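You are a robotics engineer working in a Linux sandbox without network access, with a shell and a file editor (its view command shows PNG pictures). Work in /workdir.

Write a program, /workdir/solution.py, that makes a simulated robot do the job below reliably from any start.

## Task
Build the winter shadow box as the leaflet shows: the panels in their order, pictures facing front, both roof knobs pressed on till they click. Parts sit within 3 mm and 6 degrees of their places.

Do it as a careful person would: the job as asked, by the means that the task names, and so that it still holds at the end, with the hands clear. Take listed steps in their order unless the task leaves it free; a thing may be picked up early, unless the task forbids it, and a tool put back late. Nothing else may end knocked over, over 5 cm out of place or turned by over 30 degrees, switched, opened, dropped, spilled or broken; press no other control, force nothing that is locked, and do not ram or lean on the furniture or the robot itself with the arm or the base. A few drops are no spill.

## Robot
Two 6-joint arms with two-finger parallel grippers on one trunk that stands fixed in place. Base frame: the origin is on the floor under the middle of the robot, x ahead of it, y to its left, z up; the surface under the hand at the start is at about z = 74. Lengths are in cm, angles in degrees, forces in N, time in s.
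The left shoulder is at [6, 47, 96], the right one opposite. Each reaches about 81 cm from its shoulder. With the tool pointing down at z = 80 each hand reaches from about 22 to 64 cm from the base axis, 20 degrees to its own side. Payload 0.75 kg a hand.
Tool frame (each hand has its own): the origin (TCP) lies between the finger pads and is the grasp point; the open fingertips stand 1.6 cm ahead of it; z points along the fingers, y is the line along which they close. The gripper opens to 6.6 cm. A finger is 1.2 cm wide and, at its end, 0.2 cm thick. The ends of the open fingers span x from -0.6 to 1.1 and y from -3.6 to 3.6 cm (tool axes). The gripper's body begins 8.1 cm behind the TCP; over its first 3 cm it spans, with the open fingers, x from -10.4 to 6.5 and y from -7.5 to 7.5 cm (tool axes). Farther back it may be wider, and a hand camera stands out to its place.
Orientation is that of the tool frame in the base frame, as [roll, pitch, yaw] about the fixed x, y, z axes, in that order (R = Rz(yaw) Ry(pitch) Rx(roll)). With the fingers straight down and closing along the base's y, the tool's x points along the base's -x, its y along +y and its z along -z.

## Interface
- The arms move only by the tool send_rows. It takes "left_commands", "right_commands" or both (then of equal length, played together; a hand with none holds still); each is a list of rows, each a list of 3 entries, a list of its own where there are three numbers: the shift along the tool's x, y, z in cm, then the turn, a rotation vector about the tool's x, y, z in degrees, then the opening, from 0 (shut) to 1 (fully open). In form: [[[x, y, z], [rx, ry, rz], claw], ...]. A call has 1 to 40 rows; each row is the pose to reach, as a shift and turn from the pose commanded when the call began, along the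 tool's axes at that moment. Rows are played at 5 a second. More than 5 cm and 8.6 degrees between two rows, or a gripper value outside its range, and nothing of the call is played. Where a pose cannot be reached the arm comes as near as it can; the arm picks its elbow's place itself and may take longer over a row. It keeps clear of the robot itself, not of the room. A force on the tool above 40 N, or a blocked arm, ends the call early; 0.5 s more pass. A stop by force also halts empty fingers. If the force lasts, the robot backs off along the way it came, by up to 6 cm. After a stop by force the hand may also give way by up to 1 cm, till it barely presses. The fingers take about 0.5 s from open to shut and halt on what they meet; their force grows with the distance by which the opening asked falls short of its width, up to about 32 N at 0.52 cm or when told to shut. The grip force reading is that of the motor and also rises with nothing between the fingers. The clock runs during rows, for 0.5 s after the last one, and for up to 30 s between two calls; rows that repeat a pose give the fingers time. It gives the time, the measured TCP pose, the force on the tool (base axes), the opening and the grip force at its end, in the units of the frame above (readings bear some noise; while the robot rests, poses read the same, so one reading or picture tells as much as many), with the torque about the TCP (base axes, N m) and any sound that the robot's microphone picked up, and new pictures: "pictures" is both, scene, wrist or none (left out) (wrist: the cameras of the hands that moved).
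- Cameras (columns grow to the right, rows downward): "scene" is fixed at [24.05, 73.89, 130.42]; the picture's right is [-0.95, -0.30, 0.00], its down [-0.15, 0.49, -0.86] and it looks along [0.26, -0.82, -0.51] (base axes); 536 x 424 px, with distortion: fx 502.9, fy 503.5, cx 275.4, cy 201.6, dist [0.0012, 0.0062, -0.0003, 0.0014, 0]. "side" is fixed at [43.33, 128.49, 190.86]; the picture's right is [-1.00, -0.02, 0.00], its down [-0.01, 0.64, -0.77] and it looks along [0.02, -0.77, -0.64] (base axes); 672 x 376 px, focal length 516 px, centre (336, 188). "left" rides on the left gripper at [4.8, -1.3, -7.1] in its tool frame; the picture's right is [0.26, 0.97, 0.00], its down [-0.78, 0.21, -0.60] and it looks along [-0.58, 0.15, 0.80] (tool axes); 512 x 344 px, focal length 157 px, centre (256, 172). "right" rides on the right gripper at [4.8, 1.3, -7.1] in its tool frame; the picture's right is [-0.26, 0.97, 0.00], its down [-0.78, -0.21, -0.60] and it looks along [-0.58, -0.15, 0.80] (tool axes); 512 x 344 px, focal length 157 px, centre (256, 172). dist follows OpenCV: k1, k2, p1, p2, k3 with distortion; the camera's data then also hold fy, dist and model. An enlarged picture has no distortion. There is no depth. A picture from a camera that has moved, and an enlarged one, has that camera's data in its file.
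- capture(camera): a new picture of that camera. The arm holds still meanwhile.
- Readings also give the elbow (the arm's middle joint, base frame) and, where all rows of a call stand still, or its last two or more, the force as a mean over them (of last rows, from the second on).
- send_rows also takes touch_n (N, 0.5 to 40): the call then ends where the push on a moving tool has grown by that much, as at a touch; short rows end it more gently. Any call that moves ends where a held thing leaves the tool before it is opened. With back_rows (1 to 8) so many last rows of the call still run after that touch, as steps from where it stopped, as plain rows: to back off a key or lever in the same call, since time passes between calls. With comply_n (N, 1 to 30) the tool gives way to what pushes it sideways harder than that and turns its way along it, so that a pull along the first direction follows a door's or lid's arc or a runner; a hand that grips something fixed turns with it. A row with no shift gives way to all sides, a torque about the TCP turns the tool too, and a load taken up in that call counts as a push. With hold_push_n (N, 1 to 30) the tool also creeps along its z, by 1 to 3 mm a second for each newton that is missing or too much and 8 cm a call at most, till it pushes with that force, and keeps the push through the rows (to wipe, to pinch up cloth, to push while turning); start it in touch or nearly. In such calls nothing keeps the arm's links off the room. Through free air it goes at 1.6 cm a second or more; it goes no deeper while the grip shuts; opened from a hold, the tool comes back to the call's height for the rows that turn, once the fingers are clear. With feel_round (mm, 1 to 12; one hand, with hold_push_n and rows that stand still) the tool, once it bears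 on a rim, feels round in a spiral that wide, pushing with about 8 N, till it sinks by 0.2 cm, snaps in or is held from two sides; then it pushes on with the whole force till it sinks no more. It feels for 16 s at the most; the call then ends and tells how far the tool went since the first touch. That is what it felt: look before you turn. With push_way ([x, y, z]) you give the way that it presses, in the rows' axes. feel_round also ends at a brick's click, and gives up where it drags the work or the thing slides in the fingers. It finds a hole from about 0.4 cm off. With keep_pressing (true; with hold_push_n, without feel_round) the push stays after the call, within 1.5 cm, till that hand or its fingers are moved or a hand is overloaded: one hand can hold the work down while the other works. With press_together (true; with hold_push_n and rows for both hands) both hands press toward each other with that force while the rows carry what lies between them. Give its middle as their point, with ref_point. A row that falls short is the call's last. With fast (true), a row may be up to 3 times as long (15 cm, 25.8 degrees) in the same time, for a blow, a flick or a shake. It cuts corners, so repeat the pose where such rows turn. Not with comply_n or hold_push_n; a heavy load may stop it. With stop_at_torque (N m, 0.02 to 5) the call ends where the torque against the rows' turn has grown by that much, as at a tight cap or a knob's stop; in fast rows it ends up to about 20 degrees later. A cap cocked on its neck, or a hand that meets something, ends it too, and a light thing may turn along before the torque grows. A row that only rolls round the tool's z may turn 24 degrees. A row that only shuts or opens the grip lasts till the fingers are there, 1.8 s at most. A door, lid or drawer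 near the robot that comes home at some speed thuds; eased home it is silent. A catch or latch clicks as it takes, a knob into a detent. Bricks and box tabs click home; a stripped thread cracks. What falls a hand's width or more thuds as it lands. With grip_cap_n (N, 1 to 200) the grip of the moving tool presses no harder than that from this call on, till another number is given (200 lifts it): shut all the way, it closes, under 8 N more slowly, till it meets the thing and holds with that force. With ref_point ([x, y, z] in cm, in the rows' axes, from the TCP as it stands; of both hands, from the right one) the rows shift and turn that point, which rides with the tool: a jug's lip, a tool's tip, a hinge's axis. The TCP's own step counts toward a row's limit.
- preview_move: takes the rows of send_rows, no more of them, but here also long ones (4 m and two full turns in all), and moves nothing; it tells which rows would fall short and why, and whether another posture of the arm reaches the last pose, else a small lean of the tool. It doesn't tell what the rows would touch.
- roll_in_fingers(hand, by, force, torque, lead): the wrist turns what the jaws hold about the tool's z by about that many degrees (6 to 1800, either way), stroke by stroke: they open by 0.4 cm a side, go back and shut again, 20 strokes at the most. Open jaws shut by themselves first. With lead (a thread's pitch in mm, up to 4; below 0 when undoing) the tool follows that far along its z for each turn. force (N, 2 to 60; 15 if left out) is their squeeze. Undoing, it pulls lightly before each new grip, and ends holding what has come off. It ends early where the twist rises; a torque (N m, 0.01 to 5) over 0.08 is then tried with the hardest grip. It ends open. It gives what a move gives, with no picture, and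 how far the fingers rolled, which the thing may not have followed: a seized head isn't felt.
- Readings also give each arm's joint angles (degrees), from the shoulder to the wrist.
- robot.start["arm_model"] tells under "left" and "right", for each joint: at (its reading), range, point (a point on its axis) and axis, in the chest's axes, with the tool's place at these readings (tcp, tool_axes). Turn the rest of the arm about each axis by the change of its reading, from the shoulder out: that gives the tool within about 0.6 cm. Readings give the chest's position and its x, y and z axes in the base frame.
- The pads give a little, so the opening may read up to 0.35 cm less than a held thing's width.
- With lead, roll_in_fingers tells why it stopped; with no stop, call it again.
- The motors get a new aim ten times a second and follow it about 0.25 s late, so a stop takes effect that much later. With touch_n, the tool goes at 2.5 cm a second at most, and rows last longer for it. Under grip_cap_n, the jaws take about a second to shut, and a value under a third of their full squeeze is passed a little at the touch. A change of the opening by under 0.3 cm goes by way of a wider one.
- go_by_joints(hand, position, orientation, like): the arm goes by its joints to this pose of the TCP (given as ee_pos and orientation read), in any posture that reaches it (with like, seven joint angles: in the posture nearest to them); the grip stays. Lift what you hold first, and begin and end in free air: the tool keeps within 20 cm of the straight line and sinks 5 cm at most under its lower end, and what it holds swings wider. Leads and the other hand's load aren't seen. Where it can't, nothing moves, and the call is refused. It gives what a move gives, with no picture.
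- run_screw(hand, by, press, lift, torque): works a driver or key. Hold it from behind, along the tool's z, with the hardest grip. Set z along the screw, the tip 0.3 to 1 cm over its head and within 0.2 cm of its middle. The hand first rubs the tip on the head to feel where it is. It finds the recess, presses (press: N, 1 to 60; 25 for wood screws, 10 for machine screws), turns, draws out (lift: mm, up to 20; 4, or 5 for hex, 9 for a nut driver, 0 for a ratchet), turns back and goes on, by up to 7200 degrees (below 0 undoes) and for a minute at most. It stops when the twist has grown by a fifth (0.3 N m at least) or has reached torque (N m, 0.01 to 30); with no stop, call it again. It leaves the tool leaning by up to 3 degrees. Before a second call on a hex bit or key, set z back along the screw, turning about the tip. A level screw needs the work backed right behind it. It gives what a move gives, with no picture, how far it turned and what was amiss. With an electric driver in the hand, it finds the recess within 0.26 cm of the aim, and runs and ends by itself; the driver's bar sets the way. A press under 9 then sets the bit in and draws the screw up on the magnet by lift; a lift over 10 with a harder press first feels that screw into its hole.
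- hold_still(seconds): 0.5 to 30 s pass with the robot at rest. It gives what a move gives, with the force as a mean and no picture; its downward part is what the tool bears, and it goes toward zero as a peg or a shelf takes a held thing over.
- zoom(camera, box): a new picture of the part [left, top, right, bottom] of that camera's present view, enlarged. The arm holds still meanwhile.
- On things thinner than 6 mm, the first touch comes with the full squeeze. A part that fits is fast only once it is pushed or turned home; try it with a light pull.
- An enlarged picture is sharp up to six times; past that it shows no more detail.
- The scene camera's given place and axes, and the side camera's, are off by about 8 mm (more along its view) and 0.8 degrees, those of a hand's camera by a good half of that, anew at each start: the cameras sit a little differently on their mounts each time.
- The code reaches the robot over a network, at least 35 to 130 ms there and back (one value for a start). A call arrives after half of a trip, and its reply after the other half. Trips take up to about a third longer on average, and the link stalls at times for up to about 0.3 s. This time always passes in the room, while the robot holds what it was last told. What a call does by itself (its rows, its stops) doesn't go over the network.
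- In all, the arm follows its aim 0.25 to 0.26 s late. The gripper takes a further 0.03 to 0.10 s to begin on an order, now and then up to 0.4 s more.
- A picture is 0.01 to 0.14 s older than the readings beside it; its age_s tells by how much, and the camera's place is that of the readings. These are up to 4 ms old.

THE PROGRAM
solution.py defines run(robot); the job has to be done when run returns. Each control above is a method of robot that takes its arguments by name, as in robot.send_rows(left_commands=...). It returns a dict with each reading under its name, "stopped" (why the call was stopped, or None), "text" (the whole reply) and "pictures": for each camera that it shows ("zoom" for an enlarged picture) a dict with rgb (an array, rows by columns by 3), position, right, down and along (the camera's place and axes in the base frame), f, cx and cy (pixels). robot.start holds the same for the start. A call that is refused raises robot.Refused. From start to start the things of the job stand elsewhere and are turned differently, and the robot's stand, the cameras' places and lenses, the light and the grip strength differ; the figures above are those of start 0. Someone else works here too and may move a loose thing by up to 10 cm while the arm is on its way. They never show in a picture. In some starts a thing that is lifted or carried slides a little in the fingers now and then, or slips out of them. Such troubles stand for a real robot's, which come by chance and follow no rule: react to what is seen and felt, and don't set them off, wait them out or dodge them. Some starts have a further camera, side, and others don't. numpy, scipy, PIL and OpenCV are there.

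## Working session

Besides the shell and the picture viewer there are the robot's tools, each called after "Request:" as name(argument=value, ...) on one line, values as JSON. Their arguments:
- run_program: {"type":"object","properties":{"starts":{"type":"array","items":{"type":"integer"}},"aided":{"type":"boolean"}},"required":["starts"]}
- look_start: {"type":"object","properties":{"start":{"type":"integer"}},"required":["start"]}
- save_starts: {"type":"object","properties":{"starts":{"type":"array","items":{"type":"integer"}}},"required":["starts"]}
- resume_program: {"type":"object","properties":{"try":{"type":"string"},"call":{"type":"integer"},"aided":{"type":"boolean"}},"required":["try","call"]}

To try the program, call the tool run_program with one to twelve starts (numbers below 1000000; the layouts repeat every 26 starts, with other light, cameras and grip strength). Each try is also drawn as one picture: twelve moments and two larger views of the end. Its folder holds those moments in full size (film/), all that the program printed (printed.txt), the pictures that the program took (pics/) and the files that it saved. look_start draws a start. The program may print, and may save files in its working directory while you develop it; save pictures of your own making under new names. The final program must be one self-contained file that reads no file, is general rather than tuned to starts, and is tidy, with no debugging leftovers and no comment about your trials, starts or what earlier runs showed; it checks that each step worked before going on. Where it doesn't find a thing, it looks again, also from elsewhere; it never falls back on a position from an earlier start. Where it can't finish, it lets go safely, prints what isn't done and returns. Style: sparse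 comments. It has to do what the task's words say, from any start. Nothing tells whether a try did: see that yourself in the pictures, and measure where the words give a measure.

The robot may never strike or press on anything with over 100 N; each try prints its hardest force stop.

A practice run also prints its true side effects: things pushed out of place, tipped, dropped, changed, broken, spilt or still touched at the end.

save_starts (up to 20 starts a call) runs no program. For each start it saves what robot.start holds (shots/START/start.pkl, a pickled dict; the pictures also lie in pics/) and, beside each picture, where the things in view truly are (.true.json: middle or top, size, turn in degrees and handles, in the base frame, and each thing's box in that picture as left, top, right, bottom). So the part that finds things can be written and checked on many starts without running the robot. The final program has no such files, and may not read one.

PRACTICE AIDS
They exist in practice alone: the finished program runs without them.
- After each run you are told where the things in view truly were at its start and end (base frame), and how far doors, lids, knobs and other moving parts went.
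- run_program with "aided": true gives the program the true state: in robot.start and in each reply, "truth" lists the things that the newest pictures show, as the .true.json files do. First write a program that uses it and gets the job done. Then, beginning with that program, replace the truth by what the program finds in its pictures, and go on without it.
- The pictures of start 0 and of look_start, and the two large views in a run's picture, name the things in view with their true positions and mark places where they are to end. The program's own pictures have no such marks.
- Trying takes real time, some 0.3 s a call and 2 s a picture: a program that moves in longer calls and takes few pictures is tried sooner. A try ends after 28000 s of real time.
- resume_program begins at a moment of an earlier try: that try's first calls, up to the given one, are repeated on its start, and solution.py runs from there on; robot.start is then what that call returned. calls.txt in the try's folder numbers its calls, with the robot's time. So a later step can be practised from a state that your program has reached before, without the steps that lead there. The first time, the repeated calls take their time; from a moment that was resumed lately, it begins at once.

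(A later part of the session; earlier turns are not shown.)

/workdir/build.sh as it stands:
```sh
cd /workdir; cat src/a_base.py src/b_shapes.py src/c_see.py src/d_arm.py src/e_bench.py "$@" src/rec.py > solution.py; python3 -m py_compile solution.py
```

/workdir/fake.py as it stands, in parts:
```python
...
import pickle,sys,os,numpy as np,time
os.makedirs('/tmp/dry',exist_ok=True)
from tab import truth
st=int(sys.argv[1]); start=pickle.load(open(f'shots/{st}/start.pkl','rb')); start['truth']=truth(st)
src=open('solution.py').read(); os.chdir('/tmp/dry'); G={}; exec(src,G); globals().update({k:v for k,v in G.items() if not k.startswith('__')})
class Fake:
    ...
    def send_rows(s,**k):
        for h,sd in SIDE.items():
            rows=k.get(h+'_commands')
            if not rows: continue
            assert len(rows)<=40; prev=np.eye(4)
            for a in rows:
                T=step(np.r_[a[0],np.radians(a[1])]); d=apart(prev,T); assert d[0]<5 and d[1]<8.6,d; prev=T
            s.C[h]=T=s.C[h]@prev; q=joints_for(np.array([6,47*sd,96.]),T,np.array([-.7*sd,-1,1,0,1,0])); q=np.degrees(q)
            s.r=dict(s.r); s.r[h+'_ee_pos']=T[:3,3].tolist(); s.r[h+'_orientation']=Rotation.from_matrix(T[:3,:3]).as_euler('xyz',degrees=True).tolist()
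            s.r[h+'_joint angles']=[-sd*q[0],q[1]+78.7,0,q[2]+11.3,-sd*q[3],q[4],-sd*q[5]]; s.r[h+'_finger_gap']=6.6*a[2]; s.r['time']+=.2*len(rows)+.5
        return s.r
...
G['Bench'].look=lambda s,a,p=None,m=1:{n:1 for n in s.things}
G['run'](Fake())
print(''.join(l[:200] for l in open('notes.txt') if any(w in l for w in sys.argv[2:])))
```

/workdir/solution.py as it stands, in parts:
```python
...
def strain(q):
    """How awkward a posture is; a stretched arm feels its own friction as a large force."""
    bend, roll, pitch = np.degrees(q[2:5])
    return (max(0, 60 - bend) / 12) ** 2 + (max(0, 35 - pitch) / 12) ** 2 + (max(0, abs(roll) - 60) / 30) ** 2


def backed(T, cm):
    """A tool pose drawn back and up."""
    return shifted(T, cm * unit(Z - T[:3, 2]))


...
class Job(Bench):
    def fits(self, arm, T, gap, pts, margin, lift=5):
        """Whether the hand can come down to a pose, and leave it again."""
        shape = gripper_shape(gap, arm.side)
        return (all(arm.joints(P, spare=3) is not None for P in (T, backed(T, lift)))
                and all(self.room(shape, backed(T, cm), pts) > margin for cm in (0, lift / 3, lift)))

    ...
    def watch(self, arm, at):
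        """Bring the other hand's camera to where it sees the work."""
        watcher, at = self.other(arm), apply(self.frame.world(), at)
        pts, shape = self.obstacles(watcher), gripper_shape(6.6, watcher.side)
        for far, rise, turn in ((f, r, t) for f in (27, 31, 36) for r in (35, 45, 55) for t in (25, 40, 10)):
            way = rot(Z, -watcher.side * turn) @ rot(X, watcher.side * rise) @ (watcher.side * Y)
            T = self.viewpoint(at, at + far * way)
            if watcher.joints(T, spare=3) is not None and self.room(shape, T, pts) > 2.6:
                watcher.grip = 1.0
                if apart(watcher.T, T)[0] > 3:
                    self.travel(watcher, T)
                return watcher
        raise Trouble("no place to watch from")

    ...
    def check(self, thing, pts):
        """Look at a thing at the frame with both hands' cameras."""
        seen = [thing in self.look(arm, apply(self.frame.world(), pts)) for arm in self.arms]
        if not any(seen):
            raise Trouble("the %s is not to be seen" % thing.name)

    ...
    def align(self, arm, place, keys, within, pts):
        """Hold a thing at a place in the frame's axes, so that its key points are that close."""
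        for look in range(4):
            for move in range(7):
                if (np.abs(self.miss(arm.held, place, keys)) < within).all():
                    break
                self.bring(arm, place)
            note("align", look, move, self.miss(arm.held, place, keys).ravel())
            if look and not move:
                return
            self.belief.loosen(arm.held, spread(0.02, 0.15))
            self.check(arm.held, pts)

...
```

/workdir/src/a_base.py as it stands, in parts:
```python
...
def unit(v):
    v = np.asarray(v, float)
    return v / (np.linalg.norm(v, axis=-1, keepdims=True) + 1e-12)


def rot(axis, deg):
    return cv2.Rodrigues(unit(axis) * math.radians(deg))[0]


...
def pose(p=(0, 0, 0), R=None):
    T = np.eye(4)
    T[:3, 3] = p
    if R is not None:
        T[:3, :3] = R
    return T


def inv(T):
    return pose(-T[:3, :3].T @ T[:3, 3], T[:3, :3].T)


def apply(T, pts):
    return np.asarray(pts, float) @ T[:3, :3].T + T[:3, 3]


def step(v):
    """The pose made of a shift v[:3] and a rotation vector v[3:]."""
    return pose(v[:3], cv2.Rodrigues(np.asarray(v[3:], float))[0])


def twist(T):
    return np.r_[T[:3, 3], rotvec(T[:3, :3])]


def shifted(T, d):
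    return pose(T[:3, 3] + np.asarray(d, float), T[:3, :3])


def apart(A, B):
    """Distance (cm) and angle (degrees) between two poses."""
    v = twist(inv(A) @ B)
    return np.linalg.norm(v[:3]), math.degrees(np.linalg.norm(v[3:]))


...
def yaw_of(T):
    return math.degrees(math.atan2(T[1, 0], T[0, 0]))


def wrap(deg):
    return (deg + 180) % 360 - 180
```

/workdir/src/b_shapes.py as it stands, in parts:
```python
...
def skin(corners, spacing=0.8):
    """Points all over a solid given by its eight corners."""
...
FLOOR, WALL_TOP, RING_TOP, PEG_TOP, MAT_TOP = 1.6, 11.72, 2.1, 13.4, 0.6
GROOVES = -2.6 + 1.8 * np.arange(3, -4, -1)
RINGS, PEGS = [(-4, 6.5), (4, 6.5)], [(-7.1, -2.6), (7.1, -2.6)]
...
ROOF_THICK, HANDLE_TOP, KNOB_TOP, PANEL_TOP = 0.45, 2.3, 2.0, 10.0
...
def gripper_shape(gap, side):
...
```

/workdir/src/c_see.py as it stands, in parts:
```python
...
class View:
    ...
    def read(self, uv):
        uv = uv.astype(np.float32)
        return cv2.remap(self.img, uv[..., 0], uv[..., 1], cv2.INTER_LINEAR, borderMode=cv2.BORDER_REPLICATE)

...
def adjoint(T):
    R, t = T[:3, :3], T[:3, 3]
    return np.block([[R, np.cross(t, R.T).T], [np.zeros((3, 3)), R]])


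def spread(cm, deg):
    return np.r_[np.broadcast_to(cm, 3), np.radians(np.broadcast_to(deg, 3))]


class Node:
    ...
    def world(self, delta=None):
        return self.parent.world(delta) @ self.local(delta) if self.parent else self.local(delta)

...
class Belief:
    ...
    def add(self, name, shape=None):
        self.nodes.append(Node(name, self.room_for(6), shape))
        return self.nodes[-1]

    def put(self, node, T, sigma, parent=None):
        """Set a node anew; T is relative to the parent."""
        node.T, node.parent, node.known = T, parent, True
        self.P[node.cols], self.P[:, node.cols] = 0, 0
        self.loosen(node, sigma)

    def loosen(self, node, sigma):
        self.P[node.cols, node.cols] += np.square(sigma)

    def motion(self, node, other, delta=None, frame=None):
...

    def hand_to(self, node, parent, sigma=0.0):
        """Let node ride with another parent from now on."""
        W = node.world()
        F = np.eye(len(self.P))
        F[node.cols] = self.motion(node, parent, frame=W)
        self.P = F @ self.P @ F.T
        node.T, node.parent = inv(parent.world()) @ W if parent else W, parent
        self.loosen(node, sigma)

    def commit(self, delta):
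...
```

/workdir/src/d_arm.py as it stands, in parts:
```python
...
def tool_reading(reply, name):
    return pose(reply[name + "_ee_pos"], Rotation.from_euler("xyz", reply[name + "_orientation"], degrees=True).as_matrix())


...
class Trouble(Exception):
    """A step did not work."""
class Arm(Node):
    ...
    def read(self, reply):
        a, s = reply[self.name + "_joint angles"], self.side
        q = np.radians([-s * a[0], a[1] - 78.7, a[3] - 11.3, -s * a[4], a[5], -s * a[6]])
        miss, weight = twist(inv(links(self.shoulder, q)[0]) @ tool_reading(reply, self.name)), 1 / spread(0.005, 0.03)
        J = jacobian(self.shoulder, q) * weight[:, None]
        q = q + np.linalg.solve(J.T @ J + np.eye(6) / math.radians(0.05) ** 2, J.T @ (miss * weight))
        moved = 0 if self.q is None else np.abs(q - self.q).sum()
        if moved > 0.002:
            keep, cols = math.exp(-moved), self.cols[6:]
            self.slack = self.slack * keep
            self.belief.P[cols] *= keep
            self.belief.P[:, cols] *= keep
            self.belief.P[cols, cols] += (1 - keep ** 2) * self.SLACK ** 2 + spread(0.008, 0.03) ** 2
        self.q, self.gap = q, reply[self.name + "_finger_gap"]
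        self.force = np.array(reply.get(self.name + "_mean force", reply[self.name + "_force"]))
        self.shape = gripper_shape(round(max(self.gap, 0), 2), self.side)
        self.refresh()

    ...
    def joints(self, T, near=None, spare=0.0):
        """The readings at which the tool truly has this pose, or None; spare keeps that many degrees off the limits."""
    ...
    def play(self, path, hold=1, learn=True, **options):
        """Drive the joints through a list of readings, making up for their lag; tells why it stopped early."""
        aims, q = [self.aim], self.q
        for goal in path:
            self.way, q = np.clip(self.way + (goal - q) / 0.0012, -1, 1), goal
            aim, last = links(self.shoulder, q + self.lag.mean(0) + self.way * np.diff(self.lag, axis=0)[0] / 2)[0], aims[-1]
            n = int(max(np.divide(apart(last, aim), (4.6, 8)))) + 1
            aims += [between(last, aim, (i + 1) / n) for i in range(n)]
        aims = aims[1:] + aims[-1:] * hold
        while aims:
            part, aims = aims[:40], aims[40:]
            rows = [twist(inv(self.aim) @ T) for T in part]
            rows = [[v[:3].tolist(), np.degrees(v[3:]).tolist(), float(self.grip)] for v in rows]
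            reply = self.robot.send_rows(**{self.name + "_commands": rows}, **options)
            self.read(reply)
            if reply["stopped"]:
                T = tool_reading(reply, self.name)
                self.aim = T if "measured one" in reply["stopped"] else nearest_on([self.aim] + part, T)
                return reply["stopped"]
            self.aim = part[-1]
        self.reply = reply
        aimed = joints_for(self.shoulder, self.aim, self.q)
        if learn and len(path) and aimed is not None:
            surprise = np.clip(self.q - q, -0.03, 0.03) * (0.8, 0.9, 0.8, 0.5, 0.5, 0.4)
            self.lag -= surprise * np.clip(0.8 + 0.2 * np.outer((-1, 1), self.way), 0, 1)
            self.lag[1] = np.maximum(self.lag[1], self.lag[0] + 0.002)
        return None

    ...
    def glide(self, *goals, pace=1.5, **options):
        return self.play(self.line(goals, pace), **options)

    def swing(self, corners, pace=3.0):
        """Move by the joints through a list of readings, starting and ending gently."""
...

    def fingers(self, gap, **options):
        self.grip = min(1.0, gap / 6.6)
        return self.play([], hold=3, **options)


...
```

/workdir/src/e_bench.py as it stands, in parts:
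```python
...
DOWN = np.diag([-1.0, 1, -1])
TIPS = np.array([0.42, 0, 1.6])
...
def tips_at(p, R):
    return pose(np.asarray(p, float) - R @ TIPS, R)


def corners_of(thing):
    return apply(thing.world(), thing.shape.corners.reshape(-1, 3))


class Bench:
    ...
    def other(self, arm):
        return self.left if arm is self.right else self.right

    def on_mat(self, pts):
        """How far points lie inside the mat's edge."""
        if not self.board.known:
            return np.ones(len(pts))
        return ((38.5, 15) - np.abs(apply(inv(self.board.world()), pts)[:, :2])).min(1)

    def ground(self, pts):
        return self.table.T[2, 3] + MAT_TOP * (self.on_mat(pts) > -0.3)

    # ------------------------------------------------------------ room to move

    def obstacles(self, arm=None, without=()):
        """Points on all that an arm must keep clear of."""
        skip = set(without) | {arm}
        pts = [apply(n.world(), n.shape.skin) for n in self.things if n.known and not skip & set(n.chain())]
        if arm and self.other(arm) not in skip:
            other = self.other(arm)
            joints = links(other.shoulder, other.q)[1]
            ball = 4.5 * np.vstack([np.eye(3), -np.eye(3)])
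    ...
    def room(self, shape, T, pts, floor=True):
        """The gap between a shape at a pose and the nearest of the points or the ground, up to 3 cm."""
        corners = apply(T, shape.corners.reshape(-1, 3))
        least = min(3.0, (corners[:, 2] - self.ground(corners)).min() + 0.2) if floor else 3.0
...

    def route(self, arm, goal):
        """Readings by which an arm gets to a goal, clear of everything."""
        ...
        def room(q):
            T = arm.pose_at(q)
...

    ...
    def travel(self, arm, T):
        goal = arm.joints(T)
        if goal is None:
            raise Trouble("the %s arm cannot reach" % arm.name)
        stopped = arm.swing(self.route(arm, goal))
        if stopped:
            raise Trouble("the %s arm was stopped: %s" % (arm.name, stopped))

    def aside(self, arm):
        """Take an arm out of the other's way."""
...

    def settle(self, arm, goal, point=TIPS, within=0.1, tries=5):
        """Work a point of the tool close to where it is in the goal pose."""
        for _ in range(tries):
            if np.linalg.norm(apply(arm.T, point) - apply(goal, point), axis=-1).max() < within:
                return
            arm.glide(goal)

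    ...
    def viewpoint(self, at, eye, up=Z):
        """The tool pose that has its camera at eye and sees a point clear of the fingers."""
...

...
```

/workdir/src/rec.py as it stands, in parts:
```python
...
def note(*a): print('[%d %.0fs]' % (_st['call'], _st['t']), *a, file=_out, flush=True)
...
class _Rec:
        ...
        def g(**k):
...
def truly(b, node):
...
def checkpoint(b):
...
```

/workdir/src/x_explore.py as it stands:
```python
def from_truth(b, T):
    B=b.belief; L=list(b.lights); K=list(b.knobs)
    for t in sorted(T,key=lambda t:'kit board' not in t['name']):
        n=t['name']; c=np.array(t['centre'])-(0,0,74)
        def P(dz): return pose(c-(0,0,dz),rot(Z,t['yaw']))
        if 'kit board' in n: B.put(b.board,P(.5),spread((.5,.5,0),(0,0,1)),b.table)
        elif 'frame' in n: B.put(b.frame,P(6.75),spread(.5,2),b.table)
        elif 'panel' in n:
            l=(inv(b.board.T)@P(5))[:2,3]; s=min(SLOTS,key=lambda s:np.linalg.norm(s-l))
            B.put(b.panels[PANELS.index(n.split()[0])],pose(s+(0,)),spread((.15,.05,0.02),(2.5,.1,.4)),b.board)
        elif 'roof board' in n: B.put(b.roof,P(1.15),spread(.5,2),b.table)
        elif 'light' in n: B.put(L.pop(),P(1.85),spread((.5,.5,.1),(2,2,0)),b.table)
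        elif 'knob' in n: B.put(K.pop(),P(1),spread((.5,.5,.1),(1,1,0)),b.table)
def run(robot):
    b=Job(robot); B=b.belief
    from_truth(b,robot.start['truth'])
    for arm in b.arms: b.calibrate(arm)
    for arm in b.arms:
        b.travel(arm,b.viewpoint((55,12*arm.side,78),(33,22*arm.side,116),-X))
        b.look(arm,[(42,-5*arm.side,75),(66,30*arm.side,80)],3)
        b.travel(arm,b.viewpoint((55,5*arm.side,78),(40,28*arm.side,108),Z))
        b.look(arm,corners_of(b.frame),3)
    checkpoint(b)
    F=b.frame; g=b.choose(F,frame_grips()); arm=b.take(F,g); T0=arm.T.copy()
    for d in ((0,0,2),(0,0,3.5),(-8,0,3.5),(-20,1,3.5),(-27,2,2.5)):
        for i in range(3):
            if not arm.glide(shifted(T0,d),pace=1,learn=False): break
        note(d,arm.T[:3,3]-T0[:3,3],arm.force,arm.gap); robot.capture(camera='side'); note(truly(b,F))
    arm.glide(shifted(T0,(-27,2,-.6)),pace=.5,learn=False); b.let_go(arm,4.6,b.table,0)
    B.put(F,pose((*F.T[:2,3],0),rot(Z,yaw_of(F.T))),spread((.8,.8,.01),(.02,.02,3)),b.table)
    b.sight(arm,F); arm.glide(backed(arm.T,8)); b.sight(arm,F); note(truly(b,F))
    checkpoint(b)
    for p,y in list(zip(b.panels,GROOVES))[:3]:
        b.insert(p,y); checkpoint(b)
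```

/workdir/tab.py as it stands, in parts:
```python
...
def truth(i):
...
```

```bash
cd /workdir
python3 - <<'E'
import re
p='src/c_see.py'; s=open(p).read()
s=s.replace('''    def loosen(self, node, sigma):
        self.P[node.cols, node.cols] += np.square(sigma)
''','''    def loosen(self, node, sigma, about=None):
        """Add doubt to a node's pose, in its own axes or in those of a pose relative to it."""
        G = np.diag(sigma) if about is None else adjoint(about) * sigma
        self.P[np.ix_(node.cols, node.cols)] += G @ G.T
''')
s=s.replace("def hand_to(self, node, parent, sigma=0.0):","def hand_to(self, node, parent):").replace('''else W, parent
        self.loosen(node, sigma)
''','''else W, parent
''')
open(p,'w').write(s)
p='src/d_arm.py'; s=open(p).read()
s=s.replace('''        self.q, self.gap = q, reply''','''        self.reply, self.q, self.gap = reply, q, reply''').replace("        self.reply = reply\n","")
s=s.replace('''    def fingers(self, gap, **options):''','''    def press(self, newtons, rows, **options):
        """Push straight down for so many rows."""
        still = [[[0, 0, 0], [0, 0, 0], float(self.grip)]] * rows
        self.read(self.robot.send_rows(**{self.name + "_commands": still}, hold_push_n=newtons, push_way=(-self.T[2, :3]).tolist(), **options))
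        note("press", self.reply["text"].split("time:")[0][:300].replace("\\n", " "), [l for l in self.reply["text"].split("\\n") if l.split(":")[0] not in self.robot.start["text"]])
        self.aim = tool_reading(self.reply, self.name)

    def fingers(self, gap, **options):''')
open(p,'w').write(s)
p='src/e_bench.py'; s=open(p).read()
s=s.replace('''        stopped = arm.swing(self.route(arm, goal))
        if stopped:
            raise Trouble("the %s arm was stopped: %s" % (arm.name, stopped))
''','''        for pace in (3, 1.5):
            stopped = arm.swing(self.route(arm, goal), pace)
            arm.feel()
            if not stopped:
                return
        raise Trouble("the %s arm was stopped: %s" % (arm.name, stopped))
''')
s=s.replace('''    # ------------------------------------------------------------ room to move
''','''    def lay(self, thing, x, y, yaw, cm, deg):
        """Believe a thing to lie on the table, the mat or the mat's edge, within cm and deg."""
        T, size = pose((x, y, 0), rot(Z, yaw)), np.ptp(thing.shape.skin[:, 0])
        inside, middle = self.on_mat(apply(T, thing.shape.skin)).max(), self.on_mat(T[None, :3, 3])[0]
        askew = inside > -cm and middle < cm + 0.3
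        T[2, 3] = MAT_TOP * (0.6 if askew else middle > 0)
        tilt = min(5, 25 / size) if askew else 0.05
        self.belief.put(thing, T, spread((cm, cm, 0.25 if askew else 0.02), (tilt, tilt, deg)), self.table)

    # ------------------------------------------------------------ room to move
''')
open(p,'w').write(s)
p='src/d_arm.py'; s=open(p).read()
s=s.replace('''    def fingers(self, gap, **options):''','''    def feel(self):
        if self.held and self.gap < 0.06:
            raise Trouble("the %s has slipped from the fingers" % self.held.name)

    def fingers(self, gap, **options):''')
open(p,'w').write(s)
E
cat > src/f_job.py <<'E'


# ---------------------------------------------------------------- grips

class Grip:
    """One way to hold a thing: the tool's pose in the thing's axes as the jaws meet it, and once they are snug."""

    def __init__(self, cost, point, heading, tilt, gap, askew=0):
        self.cost, self.gap, self.askew, self.kind = cost, gap, askew, self
        self.snug = tips_at(point, rot(Z, heading + 180) @ rot(Y, tilt) @ DOWN)
        pivot = pose(point - 0.6 * rot(Z, heading)[:, 0])
        self.tool = pivot @ pose(R=rot(Z, askew)) @ inv(pivot) @ self.snug


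def panel_grips():
    """By the top bar; a panel beyond that reach is taken by its corner, with the jaws askew."""
    grips = []
    for heading, side in ((0, -1), (180, 1)):
        grips += [Grip(abs(tilt - 35) / 20 + abs(x - 1.5) / 3, (side * x, 0, 9.05), heading, tilt, 3)
                  for tilt in range(20, 71, 5) for x in (0, 1.5, 3, 4.2)]
        grips += [Grip(3 + abs(tilt - 55) / 20 + abs(askew) / 7, (side * 5.1, 0, 8.9), heading, tilt, 3.4, askew)
                  for tilt in range(45, 71, 5) for askew in range(-48, 49, 4) if askew]
    return grips


def round_grips(height, gap):
    grips = []
    for tilt in (0, 8, -8, 16, -16, 25, -25, 35, -35, 45, -45, 55, -55):
        point = (0, 0, height + 0.5 * abs(math.sin(math.radians(tilt))))
        for heading in range(0, 360, 15):
            grips.append(Grip(abs(tilt) / 10 + 0.5 * (tilt < 0), point, heading, tilt, gap))
            grips[-1].kind = tilt
    return grips


def roof_grips():
    return [Grip(abs(tilt - 10) / 15 + cost, (0, 0, 0.9 + 0.6 * abs(math.sin(math.radians(tilt)))), heading, tilt, gap)
            for heading, gap, cost in ((0, 4.2, 0), (180, 4.2, 0), (90, 6.6, 2.5), (270, 6.6, 2.5)) for tilt in range(-55, 56, 5)]


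def frame_grips():
    return [Grip(abs(tilt - 15) / 30 + abs(y + 2.6) / 2, (x, y, 8), heading, tilt, 4.6)
            for x in (-6.8, 6.8) for y in (-6.2, -4.4, -2.6, -0.8, 1) for heading in (90, 270) for tilt in range(-45, 46, 15)]


def strain(q):
    """How awkward a posture is; a stretched arm feels its own friction as a large force."""
    bend, roll, pitch = np.degrees(q[2:5])
    return (max(0, 60 - bend) / 12) ** 2 + (max(0, 35 - pitch) / 12) ** 2 + (max(0, abs(roll) - 60) / 30) ** 2


def backed(T, cm):
    """A tool pose drawn back and up."""
    return shifted(T, cm * unit(Z - T[:3, 2]))


def turns(point, count):
    return [pose(point, rot(Z, 360 * i / count)) for i in range(count)]


def box_round(middle, half):
    return np.add(middle, np.multiply(half, [(x, y, z) for x in (-1, 1) for y in (-1, 1) for z in (-1, 1)]))


# ---------------------------------------------------------------- taking and putting

class Hands(Finder):

    def fits(self, arm, T, gap, pts, margin, lift=5):
        """Whether the hand can come down to a pose, and leave it again."""
        shape = gripper_shape(gap, arm.side)
        return (all(arm.joints(P, spare=3) is not None for P in (T, backed(T, lift)))
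                and all(self.room(shape, backed(T, cm), pts) > margin for cm in (0, lift / 3, lift)))

    def choose(self, thing, grips, use):
        """The best arm and grip; use(arm, grip) tells the added cost of working with them, or None."""
        W, options, costs = thing.world(), [], {}
        own = apply(W, thing.shape.skin)
        for arm in self.arms:
            pts = self.obstacles(arm, [self.other(arm), thing])
            for grip in grips:
                q = arm.joints(W @ grip.tool, spare=4)
                if q is not None:
                    options.append((grip.cost + strain(q), arm, grip, pts))
        best, least = None, np.inf
        for cost, arm, grip, pts in sorted(options, key=lambda o: o[0]):
            if cost >= least:
                break
            if (arm, grip.kind) not in costs:
                costs[arm, grip.kind] = use(arm, grip)
            more, T = costs[arm, grip.kind], W @ grip.tool
            if more is not None and cost + more < least and self.fits(arm, T, grip.gap, pts, 0.5) and self.fits(arm, T, grip.gap, own, 0.2):
                best, least = (arm, grip), cost + more
        note("choose", thing.name, best and (best[0].name, round(least, 1), best[1].tool[:3, 3], best[1].tool[:3, 2], best[1].askew, np.degrees(best[0].joints(W @ best[1].tool)).round()))
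        return best

    def landing(self, arm, thing, tool, gap, parent, places):
        """Of the places, the easiest at which to set down a thing held so: (cost, place)."""
        pts, options = self.obstacles(arm, [self.other(arm), thing]), []
        for place in places:
            qs = [arm.joints(parent.world() @ shifted(place, (0, 0, up)) @ tool, spare=5) for up in (0, 5)]
            if all(q is not None for q in qs):
                options.append((max(map(strain, qs)) + 0.3 * abs(qs[0][5]), place))
        for margin, penalty in ((1.0, 0), (0.3, 2)):
            for cost, place in sorted(options, key=lambda o: o[0]):
                T = parent.world() @ place @ tool
                high = pts[pts[:, 2] > apply(T, TIPS)[2]]
                if self.fits(arm, T, gap, high, margin) and self.fits(arm, shifted(T, (0, 0, 3)), gap, high, margin):
                    return cost + penalty, place
        return None, None

    def take(self, thing, arm, grip):
        self.aside(self.other(arm))
        arm.grip = grip.gap / 6.6
        self.travel(arm, backed(thing.world() @ grip.tool, 8 if thing is self.frame else 5.5))
        if thing.parent is self.table:
            self.belief.loosen(thing, spread((0.3, 0.3, 0), (0, 0, 1.5)))
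        self.sight(arm, thing)
        arm.glide(backed(thing.world() @ grip.tool, 2.4), pace=1)
        self.sight(arm, thing)
        goal = thing.world() @ grip.tool
        arm.glide(goal, pace=0.8)
        self.settle(arm, goal, 0.15)
        if np.linalg.norm(apply(arm.T, TIPS) - apply(goal, TIPS)) > 0.6:
            raise Trouble("the fingers do not get round the %s" % thing.name)
        held = inv(grip.snug) @ grip.tool @ inv(arm.T) @ thing.world()
        note("take", thing.name, "off", twist(grip.snug @ held) * np.r_[1, 1, 1, 57, 57, 57])
        held[1, 3] = inv(grip.snug)[1, 3]
        arm.fingers(0, grip_cap_n=7 if grip.askew else 200)
        note("gap", arm.gap, arm.force, arm.reply[arm.name + "_gripper_force"])
        if arm.gap < 0.06:
            raise Trouble("the fingers have missed the %s" % thing.name)
        self.belief.put(thing, held, spread(0.15, 1.5), arm)
        arm.held = thing

    def fetch(self, thing, grips, use, lift=3.0):
        """Have a thing in a hand, clear of where it stood; gives the arm, or None if no grip will do."""
        for arm in self.arms:
            if arm.held is thing:
                return arm
        choice = self.choose(thing, grips, use)
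        if not choice:
            return None
        arm, grip = choice
        self.take(thing, arm, grip)
        note("lift", arm.glide(shifted(arm.T, (0, 0, lift)), pace=0.5), arm.force, arm.gap)
        if grip.askew:
            arm.fingers(0, grip_cap_n=200)
            note("snug", arm.gap)
        arm.feel()
        return arm

    def let_go(self, arm, gap):
        arm.fingers(gap)
        arm.held = None
        arm.glide(backed(arm.T, 2), backed(arm.T, 6), pace=1, learn=False)

    def set_down(self, arm, place):
        """Put what an arm holds on the table."""
        thing, goal = arm.held, self.table.T @ place @ inv(arm.held.T)
        self.travel(arm, shifted(goal, (0, 0, 4)))
        self.slide(arm)
        self.sight(arm, thing)
        goal = self.table.T @ place @ inv(thing.T)
        arm.glide(shifted(goal, (0, 0, 1)), pace=1)
        arm.glide(shifted(goal, (0, 0, -0.25)), pace=0.4, learn=False)
        self.lay(thing, *thing.world()[:2, 3], yaw_of(thing.world()), 0.5, 3)
        self.let_go(arm, min(6.6, arm.gap + 2))
        self.sight(arm, thing)

    def park(self, thing, grips, keep_off):
        """Move a small thing to a free spot within easy reach."""
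        def spot(arm):
            pts = np.concatenate([self.obstacles(None, [thing]), keep_off])[:, :2]
            spots = [np.array([x, y * arm.side]) for x in (32, 28, 35) for y in (24, 28, 32, 20, 36, 40)]
            return turns((*max(spots, key=lambda p: min(9, np.linalg.norm(pts - p, axis=1).min())), 0), 24)

        arm = self.fetch(thing, grips, lambda arm, grip: self.landing(arm, thing, grip.snug, grip.gap, self.table, spot(arm))[0])
        place = arm and self.landing(arm, thing, inv(thing.T), round(arm.gap + 2, 1), self.table, spot(arm))[1]
        if place is None:
            raise Trouble("the %s cannot be reached" % thing.name)
        self.set_down(arm, place)

    # ------------------------------------------------------------ working at the frame

    def watch(self, arm, at, angles):
        """Bring the other hand's camera to where it sees a point of the frame."""
        watcher, at = self.other(arm), apply(self.frame.world(), at)
        pts, shape = self.obstacles(watcher), gripper_shape(6.6, watcher.side)
        for (turn, rise), far in ((a, f) for a in angles for f in (25, 29, 34)):
            way = rot(Z, -watcher.side * turn) @ rot(X, watcher.side * rise) @ (watcher.side * Y)
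            T = self.viewpoint(at, at + far * way)
            q = watcher.joints(T, spare=3)
            if q is not None and q[2] > 0.7 and self.room(shape, T, pts) > 2.6:
                watcher.grip = 1.0
                note("watch", turn, rise, far)
                if apart(watcher.T, T)[0] > 2:
                    self.travel(watcher, T)
                return
        raise Trouble("no place to watch from")

    def slide(self, arm):
        """Allow that a held thing has slid in the fingers."""
        self.belief.loosen(arm.held, spread((0.35, 0.02, 0.35), (0.3, 3, 0.3)), inv(arm.held.T) @ pose(TIPS))

    def check(self, arm, thing, pts):
        """Look at a thing at the frame with the other hand's camera and with the arm's own."""
        seen = [thing in self.look(a, apply(self.frame.world(), pts)) for a in (self.other(arm), arm)]
        if not any(seen):
            raise Trouble("the %s is not to be seen" % thing.name)

    def miss(self, thing, place, keys):
        return apply(inv(self.frame.world()) @ thing.world(), keys) - apply(place, keys)

    def bring(self, arm, *places, **options):
        stopped = arm.glide(*(self.frame.world() @ place @ inv(arm.held.T) for place in places), **options)
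        arm.feel()
        return stopped

    def align(self, arm, place, keys, within, pts):
        """Hold a thing at a place in the frame's axes, so that its key points are that close."""
        for look in range(4):
            self.slide(arm)
            self.check(arm, arm.held, pts)
            before = self.miss(arm.held, place, keys)
            for move in range(7):
                if (np.abs(self.miss(arm.held, place, keys)) < within).all():
                    break
                self.bring(arm, place)
            note("align", look, move, before.ravel(), '->', self.miss(arm.held, place, keys).ravel())
            if np.abs(before).max() < 0.5 and look:
                return


# ---------------------------------------------------------------- the job

class Job(Hands):

    def work_place(self):
        edge = apply(self.board.world(), (0, -15, 0))[0]
        return min(31.0, edge - 10.5), 0.0, -90.0

    def frame_way(self):
        """Poses along which the frame can be carried to the work place."""
        x, y, yaw = start = (*self.frame.T[:2, 3], yaw_of(self.frame.T))
        gx, gy, goal = self.work_place()
        pts, turn, ways = self.obstacles(None, [self.frame] + self.lights), wrap(goal - yaw), []
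        for vias in ([], [(gx, gy, yaw)], [(gx, y, yaw)], [(gx, y, yaw), (gx, gy, yaw)]):
            corners = np.array([start] + vias + [(gx, gy, yaw + turn)])
            way = np.concatenate([np.linspace(a, b, int(np.abs((b - a) / (2, 2, 8)).max()) + 2)[1:] for a, b in zip(corners, corners[1:])])
            way = [self.table.T @ pose((x, y, 0), rot(Z, yaw)) for x, y, yaw in way]
            rooms = [min(2.0, self.room(self.frame.shape, shifted(T, (0, 0, 1)), pts, False)) for T in way]
            ways.append((min(rooms) + np.mean(rooms) - 0.01 * len(way), way))
        note("frame way", [round(w[0], 2) for w in ways])
        return max(ways, key=lambda w: w[0])[1]

    def clear_way(self, light):
        way = self.frame_way()
        swept = np.concatenate([apply(T, self.frame.shape.skin[::7]) for T in way])
        end = apply(way[-1], self.frame.shape.skin)
        gaps = [np.linalg.norm(pts[:, :2] - light.world()[:2, 3], axis=1).min() for pts in (swept, end)]
        if light.parent is not self.table or gaps[0] < 4.5 or gaps[1] < 7:
            self.park(light, round_grips(0.75, 6.2), swept)

    def carry_frame(self):
        """Take the frame as far along its way as one grip allows."""
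        frame, way, reach = self.frame, self.frame_way(), {}
        pts = self.obstacles(None, [frame])

        def use(arm, grip):
            q, worst, count = arm.joints(frame.world() @ grip.tool), 0, 0
            for T in way:
                q = arm.joints(shifted(T, (0, 0, 2.5)) @ grip.tool, q, 8)
                if q is None or strain(q) > 5 or self.room(gripper_shape(2, arm.side), shifted(T, (0, 0, 1)) @ grip.tool, pts) < 0.8:
                    break
                worst, count = max(worst, strain(q)), count + 1
            while count and not self.fits(arm, way[count - 1] @ grip.tool, grip.gap, pts, 0.5, 8):
                count -= 1
            reach[arm, grip] = count
            return worst + 20 * (1 - count / len(way)) + 4 * (count < len(way)) if count else None

        choice = self.choose(frame, frame_grips(), use)
        if not choice:
            raise Trouble("the frame cannot be reached")
        arm, way, start = choice[0], way[:reach[choice]], frame.world()
        note("carry", len(way), way[-1][:2, 3], yaw_of(way[-1]))
        self.take(frame, *choice)
        tool, lag = inv(frame.T), arm.lag.copy()
        high = [pose((*T[:2, 3], self.table.T[2, 3] + 2.2), rot(Z, yaw_of(T))) @ tool for T in [start] + way]
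        try:
            for part in [high[:1]] * 3 + [high[i:i + 4] for i in range(1, len(high), 4)]:
                for _ in range(2):
                    if not arm.glide(*part, pace=1):
                        break
                    part = part[-1:]
                arm.feel()
                note(" carried", twist(inv(part[-1] @ frame.T) @ frame.world()) * np.r_[1, 1, 1, 57, 57, 57], arm.force, arm.gap)
        finally:
            T = frame.world()
            self.lay(frame, *T[:2, 3], yaw_of(T), 0.8, 3)
            arm.glide(frame.world() @ tool, pace=0.5, learn=False)
            arm.lag = lag
            arm.glide(frame.world() @ tool, learn=False)
            self.let_go(arm, 4.6)
        self.sight(arm, frame)
        note("frame", truly(self, frame))

    def place_frame(self):
        """Bring the frame to where both arms can work on it, with its front to the robot."""
        for _ in range(7):
            x, y, yaw = np.subtract((*self.frame.T[:2, 3], yaw_of(self.frame.T)), self.work_place())
            if -2 < x < 1 and abs(y) < 2.5 and abs(wrap(yaw)) < 6 and self.on_mat(corners_of(self.frame)).max() < -0.1:
                return
            self.carry_frame()
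        raise Trouble("the frame does not get to the work place")

    def over(self, thing, grips, places, gap, up, angles):
        """Fetch a thing and hold it above the best of its places; gives the arm and that place."""
        def use(arm, grip):
            return self.landing(arm, thing, grip.snug, min(gap, grip.gap), self.frame, places)[0]

        arm = self.fetch(thing, grips, use)
        if not arm and thing is not self.roof:
            self.park(thing, grips, corners_of(self.frame))
            arm = self.fetch(thing, grips, use)
        place = arm and self.landing(arm, thing, inv(thing.T), round(min(gap, arm.gap + 1.2), 1), self.frame, places)[1]
        if place is None:
            raise Trouble("the %s cannot be brought to its place" % thing.name)
        self.travel(arm, self.frame.world() @ shifted(place, (0, 0, up)) @ inv(thing.T))
        self.watch(arm, place[:3, 3] + (0, 0, 1), angles)
        return arm, place

    def sink(self, arm, place, start, keys, within, pts):
        """Lower a held thing into its place from a height; tells how far it stays above it."""
        self.align(arm, shifted(place, (0, 0, start)), keys, within, pts)
        self.bring(arm, shifted(place, (0, 0, -0.15)), pace=0.3, learn=False)
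        note("sunk", self.miss(arm.held, place, keys).ravel(), arm.force)
        return self.miss(arm.held, place, keys)[:, 2].max()

    def seat_light(self, light, ring):
        arm, place = self.over(light, round_grips(0.75, 6.2), turns((*ring, FLOOR), 24), 4.9, 3.5, ((35, 35), (25, 35), (35, 50), (20, 50)))
        scene, keys = box_round((*ring, 3.5), (6, 5, 3)), np.zeros((1, 3))
        self.sink(arm, place, 0.85, keys, (0.06, 0.06, 0.2), scene)
        self.slide(arm)
        self.check(arm, light, scene)
        note("seen", self.miss(light, place, keys).ravel(), truly(self, light), truly(self, self.frame))
        if self.miss(light, place, keys)[0, 2] > 0.25:
            arm.press(8, 5, feel_round=4)
            note("felt", self.miss(light, place, keys).ravel())
        self.let_go(arm, 4.9)
        self.belief.put(light, place, spread(0.2, (3, 3, 0)), self.frame)
        self.check(arm, light, scene)
        note("placed", twist(inv(place) @ light.T) * np.r_[1, 1, 1, 57, 57, 57], truly(self, light))

    def insert(self, panel, y):
        frame, pts = self.frame, self.obstacles(None, [panel])

        def at(height):
            return pose((0, y, height))

        def lowest(arm, tool):
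            shape = gripper_shape(1.1, arm.side)
            return next((h for h in np.arange(FLOOR + 0.2, 7, 0.3) if self.room(shape, frame.world() @ at(h) @ tool, pts) > 0.4), None)

        def use(arm, grip):
            qs = [arm.joints(frame.world() @ at(h) @ grip.snug, spare=7) for h in (FLOOR, PEG_TOP + 2)]
            h = None if any(q is None for q in qs) else lowest(arm, grip.snug)
            return h and (h - FLOOR) / 2 + max(map(strain, qs))

        arm = self.fetch(panel, panel_grips(), use, 3.5)
        if not arm:
            raise Trouble("the %s cannot be reached" % panel.name)
        side = np.sign(panel.T[2, 0]) * -1

        def corner(x, depth, tilt):
            return pose((side * x, y, WALL_TOP - depth), rot(Y, side * tilt)) @ pose((-side * 6.4, 0, 0))

        self.travel(arm, frame.world() @ corner(6.2, -3.5, 5) @ inv(panel.T))
        self.watch(arm, (0, y, 16), ((40, 30), (40, 42), (-40, 30), (-40, 42), (25, 35), (-25, 35), (25, 50)))
        feet, scene = np.array([(side * 6.4, 0, 0), (-side * 6.4, 0, 0), (0, 0, 10)]), box_round((0, y, 16.5), (7.7, 3, 8.5))
        self.slide(arm)
        self.belief.loosen(panel, spread(0.1, 1))
        self.check(arm, panel, scene)
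        note("in hand", apply(inv(panel.T), TIPS), truly(self, panel))
        self.bring(arm, corner(6.2, -2.2, 5))
        self.bring(arm, corner(6.2, -0.6, 5), pace=0.8)
        self.align(arm, corner(6.2, -0.6, 5), feet, np.array([(0.1, 0.1, 0.2)] * 2 + [(0.3, 0.25, 0.3)]), scene)

        # One corner enters first and leans on its wall, which brings the other inside the far wall.
        for places in ((corner(6.2, 0.75, 5), corner(6.58, 0.8, 5)), (corner(6.52, 1.6, 4), corner(6.4, 2.4, 1.5))):
            self.bring(arm, *places, pace=0.3, learn=False)
            miss = self.miss(panel, places[-1], feet)
            note("enter", miss.ravel(), arm.force)
            if miss[:2, 2].max() > 0.55:
                raise Trouble("the %s does not enter its groove" % panel.name)
        self.slide(arm)
        self.belief.loosen(frame, spread((0.15, 0.1, 0), (0, 0, 0.5)))
        self.check(arm, panel, scene)
        miss = self.miss(panel, at(WALL_TOP - 2.3), feet)
        note("entered", miss.ravel(), truly(self, panel))
        if (np.abs(miss[:2]) > (0.5, 0.5, 1.1)).any():
            raise Trouble("the %s is not in its groove" % panel.name)
        h = lowest(arm, inv(panel.T))
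        self.bring(arm, at(WALL_TOP - 3.2), at(h), pace=0.8, learn=False)
        note("down", h, self.miss(panel, at(h), feet).ravel(), arm.force)
        self.let_go(arm, 1.1)
        self.belief.put(panel, at(FLOOR), spread((0.05, 0.02, 0.7), (0.1, 0.3, 0.1)), frame)
        self.belief.loosen(frame, spread((0.3, 0.3, 0), (0, 0, 1.5)))
        self.check(arm, panel, box_round((0, y, 9), (7.7, 5, 4.5)))
        note("seated", panel.T[:3, 3], truly(self, panel), truly(self, frame))

    def lay_roof(self):
        roof = self.roof
        arm, place = self.over(roof, roof_grips(), turns((0, PEGS[0][1], WALL_TOP), 2), 6.6, 4.5, ((35, 40), (-35, 40), (20, 50), (-20, 50)))
        scene, keys = box_round((0, PEGS[0][1], 12), (8, 7, 4)), np.array([(x, 0, 0) for x, _ in PEGS])
        self.sink(arm, place, PEG_TOP - WALL_TOP + 0.4, keys, (0.08, 0.08, 0.2), scene)
        self.slide(arm)
        self.check(arm, roof, scene)
        note("seen", self.miss(roof, place, keys).ravel(), truly(self, roof), truly(self, self.frame))
        if self.miss(roof, place, keys)[:, 2].max() > 0.9:
            raise Trouble("the roof does not go on its pegs")
        self.let_go(arm, min(6.6, arm.gap + 2))
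        self.belief.put(roof, place, spread((0.1, 0.1, 0.4), (2, 2, 0.5)), self.frame)
        self.check(arm, roof, scene)
        note("placed", twist(inv(place) @ roof.T) * np.r_[1, 1, 1, 57, 57, 57], truly(self, roof))

    def press_knob(self, knob, peg):
        arm, place = self.over(knob, round_grips(0.5, 4.2), turns((*peg, WALL_TOP + ROOF_THICK), 24), 3.5, 4, ((35, 25), (-35, 25), (20, 35), (-20, 35)))
        scene, keys = box_round((*peg, 12.5), (5, 5, 3)), np.zeros((1, 3))
        self.sink(arm, place, PEG_TOP - WALL_TOP - ROOF_THICK + 0.35, keys, (0.06, 0.06, 0.15), scene)
        self.slide(arm)
        self.check(arm, knob, scene)
        note("seen", self.miss(knob, place, keys).ravel(), truly(self, knob), truly(self, self.frame))
        if self.miss(knob, place, keys)[0, 2] > 0.95:
            arm.press(8, 5, feel_round=4)
            note("felt", self.miss(knob, place, keys).ravel())
        for force in (10, 18, 26):
            arm.press(force, 15)
            note("pressed", force, self.miss(knob, place, keys).ravel(), arm.force)
            if "click" in arm.reply["text"]:
                break
        self.let_go(arm, 3.5)
        self.belief.put(knob, place, spread((0.1, 0.1, 0.3), (2, 2, 0)), self.frame)
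        self.check(arm, knob, scene)
        note("placed", twist(inv(place) @ knob.T) * np.r_[1, 1, 1, 57, 57, 57], truly(self, knob), np.degrees(arm.lag).ravel())

    def recover(self):
        for arm in self.arms:
            if arm.held and arm.gap > 0.06:
                arm.glide(shifted(arm.T, (0, 0, 3)), pace=0.6, learn=False)
            else:
                self.let_go(arm, min(6.6, arm.gap + 2))

    def persist(self, step, *args):
        for attempt in range(3):
            try:
                return step(*args)
            except Trouble as trouble:
                note("TROUBLE", trouble)
                if attempt == 2:
                    raise
                self.recover()
E
cat > src/e_find.py <<'E'


class Finder(Bench):

    def sight(self, arm, thing):
        if thing not in self.look(arm, corners_of(thing), 2.5):
            raise Trouble("the %s is not where it was" % thing.name)
E
sed -i 's/def settle(self, arm, goal, point=TIPS, within=0.1, tries=5):/def settle(self, arm, goal, within):/; s/"""Work a point of the tool close to where it is in the goal pose."""/"""Work the fingertips close to where they are in the goal pose."""/; s/for _ in range(tries):/for _ in range(5):/; s/if np.linalg.norm(apply(arm.T, point) - apply(goal, point), axis=-1).max() < within:/if np.linalg.norm(apply(arm.T, TIPS) - apply(goal, TIPS)) < within:/' src/e_bench.py
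sed -i 's#src/e_bench.py#src/e_bench.py src/e_find.py#' build.sh
python3 - <<'E'
s=open('src/x_explore.py').read()
s=s[:s.index("    checkpoint(b)\n")]
s=s.replace("B.put(b.frame,P(6.75),spread(.5,2),b.table)","b.lay(b.frame,*c[:2],t['yaw'],.5,2)").replace("B.put(b.roof,P(1.15),spread(.5,2),b.table)","b.lay(b.roof,*c[:2],t['yaw'],.5,2)").replace("B.put(L.pop(),P(1.85),spread((.5,.5,.1),(2,2,0)),b.table)","b.lay(L.pop(),*c[:2],0,.5,0)").replace("B.put(K.pop(),P(1),spread((.5,.5,.1),(1,1,0)),b.table)","b.lay(K.pop(),*c[:2],0,.5,0)")
s+='''    checkpoint(b)
    for l in b.lights: b.persist(b.clear_way,l)
    b.persist(b.place_frame); checkpoint(b)
    yaw=[t['yaw'] for t in robot.start['truth'] if 'roof board' in t['name']][0]
    def go(f,*a):
        try: b.persist(f,*a)
        except Trouble as e:
            print('FAILED',f.__name__,e)
            if any(a.held for a in b.arms): raise
        checkpoint(b)
    if MODE(yaw)&1:
        for l,r in zip(b.lights,RINGS): go(b.seat_light,l,r)
    if MODE(yaw)&2:
        for p,y in zip(b.panels,GROOVES): go(b.insert,p,y)
    if MODE(yaw)&4:
        go(b.lay_roof)
        for k,p in zip(b.knobs,PEGS): go(b.press_knob,k,p)
def MODE(yaw): return 7
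'''
open('src/x_explore.py','w').write(s)
s=open('fake.py').read()
s=s.replace("s.r[h+'_finger_gap']=6.6*a[2];","s.r[h+'_finger_gap']=6.6*a[2] or G.get('W',.13);s.r['text']='time: click';")
s=s.replace("G['run'](Fake())","_take=G['Hands'].take\ndef take(s,t,a,g):\n    G['W']={'frame':1.78,'tea light':3.6,'knob':1.7,'roof':1.45 if g.gap<6 else 5.55}.get(t.name,.13); _take(s,t,a,g)\nG['Hands'].take=take\nG['run'](Fake())")
s=s.replace("if any(w in l for w in sys.argv[2:])","if any(w in l for w in sys.argv[2:])").replace("l[:200] for l","l.replace('array','').replace('np.float64','').replace(' ','').replace('\\n','')[:170]+'\\n' for l")
s=s.replace("os.makedirs('/tmp/dry',exist_ok=True)","D='/tmp/dry'+sys.argv[1]; os.makedirs(D,exist_ok=True)").replace("os.chdir('/tmp/dry')","os.chdir(D)")
open('fake.py','w').write(s)
E
sh build.sh src/f_job.py src/x_explore.py; time python3 fake.py 0 choose TROUBLE watch carry down
```

```text
cpu 5 wall 5
[414s]chooseframe('right',1.4,([6.8,-5.56,9.18]),([0.,0.5,-0.87]),0,([47.,-35.,60.,-30.,48.,-116.]))
[414s]carry16[30.0.]-89.99999999990999
[2355s]choosetealight('left',(2.8),([0.3,-0.3,2.35]),([0.,0.,-1.]),0,([-41.,-58.,117.,0.,31.,4.]))
[3076s]watch253534
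[3788s]choosetealight('left',(3.4),([-0.73,-0.42,2.31]),([0.24,0.14,-0.96]),0,([-22.,-42.,84.,20.,40.,113.]))
[45115s]watch353534
[51125s]chooseskypanel('left',(0.2),([-2.76,0.,10.12]),([0.57,-0.,-0.82]),0,([-21.,-40.,69.,-41.,55.,-88.]))
[58143s]watch403025
[64156s]down1.8[0.-0.04-0.020.-0.06-0.030.01-0.05-0.03][-0.4-0.20.2]
[66159s]choosemountainpanel('right',(1.7),([2.76,-0.,10.12]),([-0.57,0.,-0.82]),0,([14.,-29.,48.,37.,67.,90.]))
[73177s]watch403025
[79190s]down2.4000000000000004[0.01-0.03-0.020.01-0.03-0.020.-0.02-0.02][0.20.0.2]
[81193s]choosetowerpanel('left',(10.7),([-6.52,-0.36,9.61]),([0.7,0.31,-0.64]),24,([-12.,-25.,49.,-57.,48.,-93.]))
[89212s]watch403025
[95225s]down4.800000000000001[-0.02-0.01-0.02-0.02-0.02-0.03-0.01-0.01-0.03][-0.4-0.20.2]
[97228s]choosecottagepanel('right',(0.8),([2.56,-0.,10.32]),([-0.42,0.,-0.91]),0,([20.,-42.,69.,28.,58.,96.]))
[104246s]watch403025
[110259s]down2.4000000000000004[0.01-0.03-0.020.01-0.03-0.020.01-0.02-0.02][0.20.0.2]
[112262s]choosefirpanel('left',(0.8),([-2.56,0.,10.32]),([0.42,-0.,-0.91]),0,([-28.,-50.,83.,-30.,49.,-99.]))
[119279s]watch403025
[125292s]down2.1[-0.02-0.01-0.02-0.02-0.02-0.03-0.01-0.01-0.03][-0.4-0.20.2]
[127295s]choosesnowmanpanel('right',(11.0),([6.46,-0.34,9.73]),([-0.65,0.29,-0.71]),-24,([9.,-27.,49.,49.,52.,96.]))
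[135315s]watch403025
[141328s]down3.3000000000000003[0.01-0.02-0.020.01-0.02-0.030.01-0.02-0.02][0.20.0.2]
[143331s]choosearchpanel('left',(4.2),([-2.76,0.,10.12]),([0.57,-0.,-0.82]),0,([-18.,-26.,42.,-36.,66.,-95.]))
[150349s]watch403025
[156362s]down2.4000000000000004[-0.02-0.01-0.02-0.02-0.02-0.03-0.01-0.01-0.02][-0.4-0.20.2]
[158365s]chooseroof('right',(0.8),([-0.69,0.,2.51]),([0.17,-0.,-0.98]),0,([4.,-42.,83.,13.,48.,92.]))
[165385s]watch354025
[170395s]chooseknob('right',(3.0),([-0.,-0.84,2.06]),([0.,0.28,-0.96]),0,([17.,-47.,96.,25.,39.,88.]))
[177414s]watch352525
[183428s]chooseknob('right',(0.0),([-0.42,0.,2.1]),([0.,0.,-1.]),0,([34.,-40.,80.,0.,51.,-146.]))
[191454s]watch352525

real	0m5.687s
user	0m5.687s
sys	0m0.090s
```

```bash
cd /workdir && cat > dryall.sh <<'E'
seq 0 25 | xargs -P2 -I{} sh -c 'python3 fake.py {} TROUBLE "carry" > /tmp/dry{}.out 2>&1; echo {} $(grep -v "^cpu" /tmp/dry{}.out | tail -6 | cut -c1-90) $(grep "^cpu" /tmp/dry{}.out) worst $(grep -o "choose [a-z ]* (.[a-z]*., np.float64([0-9.]*)" /tmp/dry{}/notes.txt | sed "s/.*(//; s/)//" | sort -n | tail -3)'
E
sed -i 's/way\[-1\]\[:2, 3\], yaw_of(way\[-1\]))/way[-1][:2, 3].round(), round(yaw_of(way[-1])))/' src/f_job.py; sh build.sh src/f_job.py src/x_explore.py; sh dryall.sh
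```

```text
0 [414s]carry16[30.0.]-90 cpu 5 wall 5 worst 4.2 10.7 11.0
1 [1540s]carry16[30.0.]-90 cpu 5 wall 5 worst 4.1 10.7 10.9
2 [415s]carry16[30.0.]-90 cpu 5 wall 5 worst 4.2 10.7 11.0
3 [414s]carry14[30.0.]-90 cpu 4 wall 4 worst 4.2 10.6 10.9
5 FAILED seat_light the tea light cannot be reached [415s]carry33[30.0.]-90 [2673s]TROUBLEthetealightcannotbereached [3079s]TROUBLEthetealightcannotbereached [3485s]TROUBLEthetealightcannotbereached cpu 4 wall 5 worst 10.3 11.2 15.3
4 [415s]carry16[30.0.]-90 cpu 5 wall 5 worst 5.7 10.7 11.0
6 [242344s]carry1[-10.0.]-90 [254359s]carry1[-10.0.]-90 [266374s]carry1[-10.0.]-90 [278389s]carry1[-10.0.]-90 [290403s]TROUBLEtheframedoesnotgettotheworkplace cpu 2 wall 2 worst 0.9 3.6
7 [415s]carry16[30.0.]-90 cpu 5 wall 5 worst 4.2 10.7 11.0
8 [414s]carry18[30.0.]-90 cpu 5 wall 5 worst 6.6 10.7 11.0
9 [1950s]carry16[30.0.]-90 cpu 6 wall 6 worst 4.2 10.7 11.0
10 [1652s]carry16[30.0.]-90 cpu 6 wall 6 worst 5.0 10.6 11.1
11 [3078s]carry20[30.0.]-90 cpu 6 wall 6 worst 6.2 10.6 11.5
12 [414s]carry18[30.0.]-90 cpu 5 wall 6 worst 7.3 10.2 12.1
13 [1950s]carry16[30.0.]-90 cpu 5 wall 5 worst 4.2 10.7 11.0
14 [415s]carry21[30.0.]-90 cpu 5 wall 5 worst 9.6 10.6 13.0
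15 [227332s]carry1[-10.0.]-90 [239347s]carry1[-10.0.]-90 [251361s]carry1[-10.0.]-90 [263376s]carry1[-10.0.]-90 [275391s]TROUBLEtheframedoesnotgettotheworkplace cpu 2 wall 2 worst
16 [417s]carry22[31.0.]-90 cpu 5 wall 5 worst 11.4 13.6 16.0
17 [415s]carry15[29.0.]-90 cpu 5 wall 5 worst 4.6 10.7 10.9
19 [1648s]carry5[30.0.]-90 cpu 5 wall 5 worst 4.1 10.7 11.0
18 [415s]carry22[30.0.]-90 cpu 6 wall 6 worst 4.1 10.7 11.0
20 [1950s]carry16[30.0.]-90 cpu 5 wall 5 worst 4.2 10.7 11.0
21 [3376s]carry16[30.0.]-90 cpu 6 wall 6 worst 4.2 10.7 11.0
22 [415s]carry12[30.0.]-90 cpu 5 wall 5 worst 5.1 10.7 11.0
23 [415s]carry23[31.0.]-90 cpu 5 wall 5 worst 10.4 14.0 14.1
24 [415s]carry10[30.0.]-90 cpu 5 wall 5 worst 5.8 10.7 11.4
25 [414s]carry32[30.0.]-90 cpu 6 wall 6 worst 9.9 10.7 11.8
```

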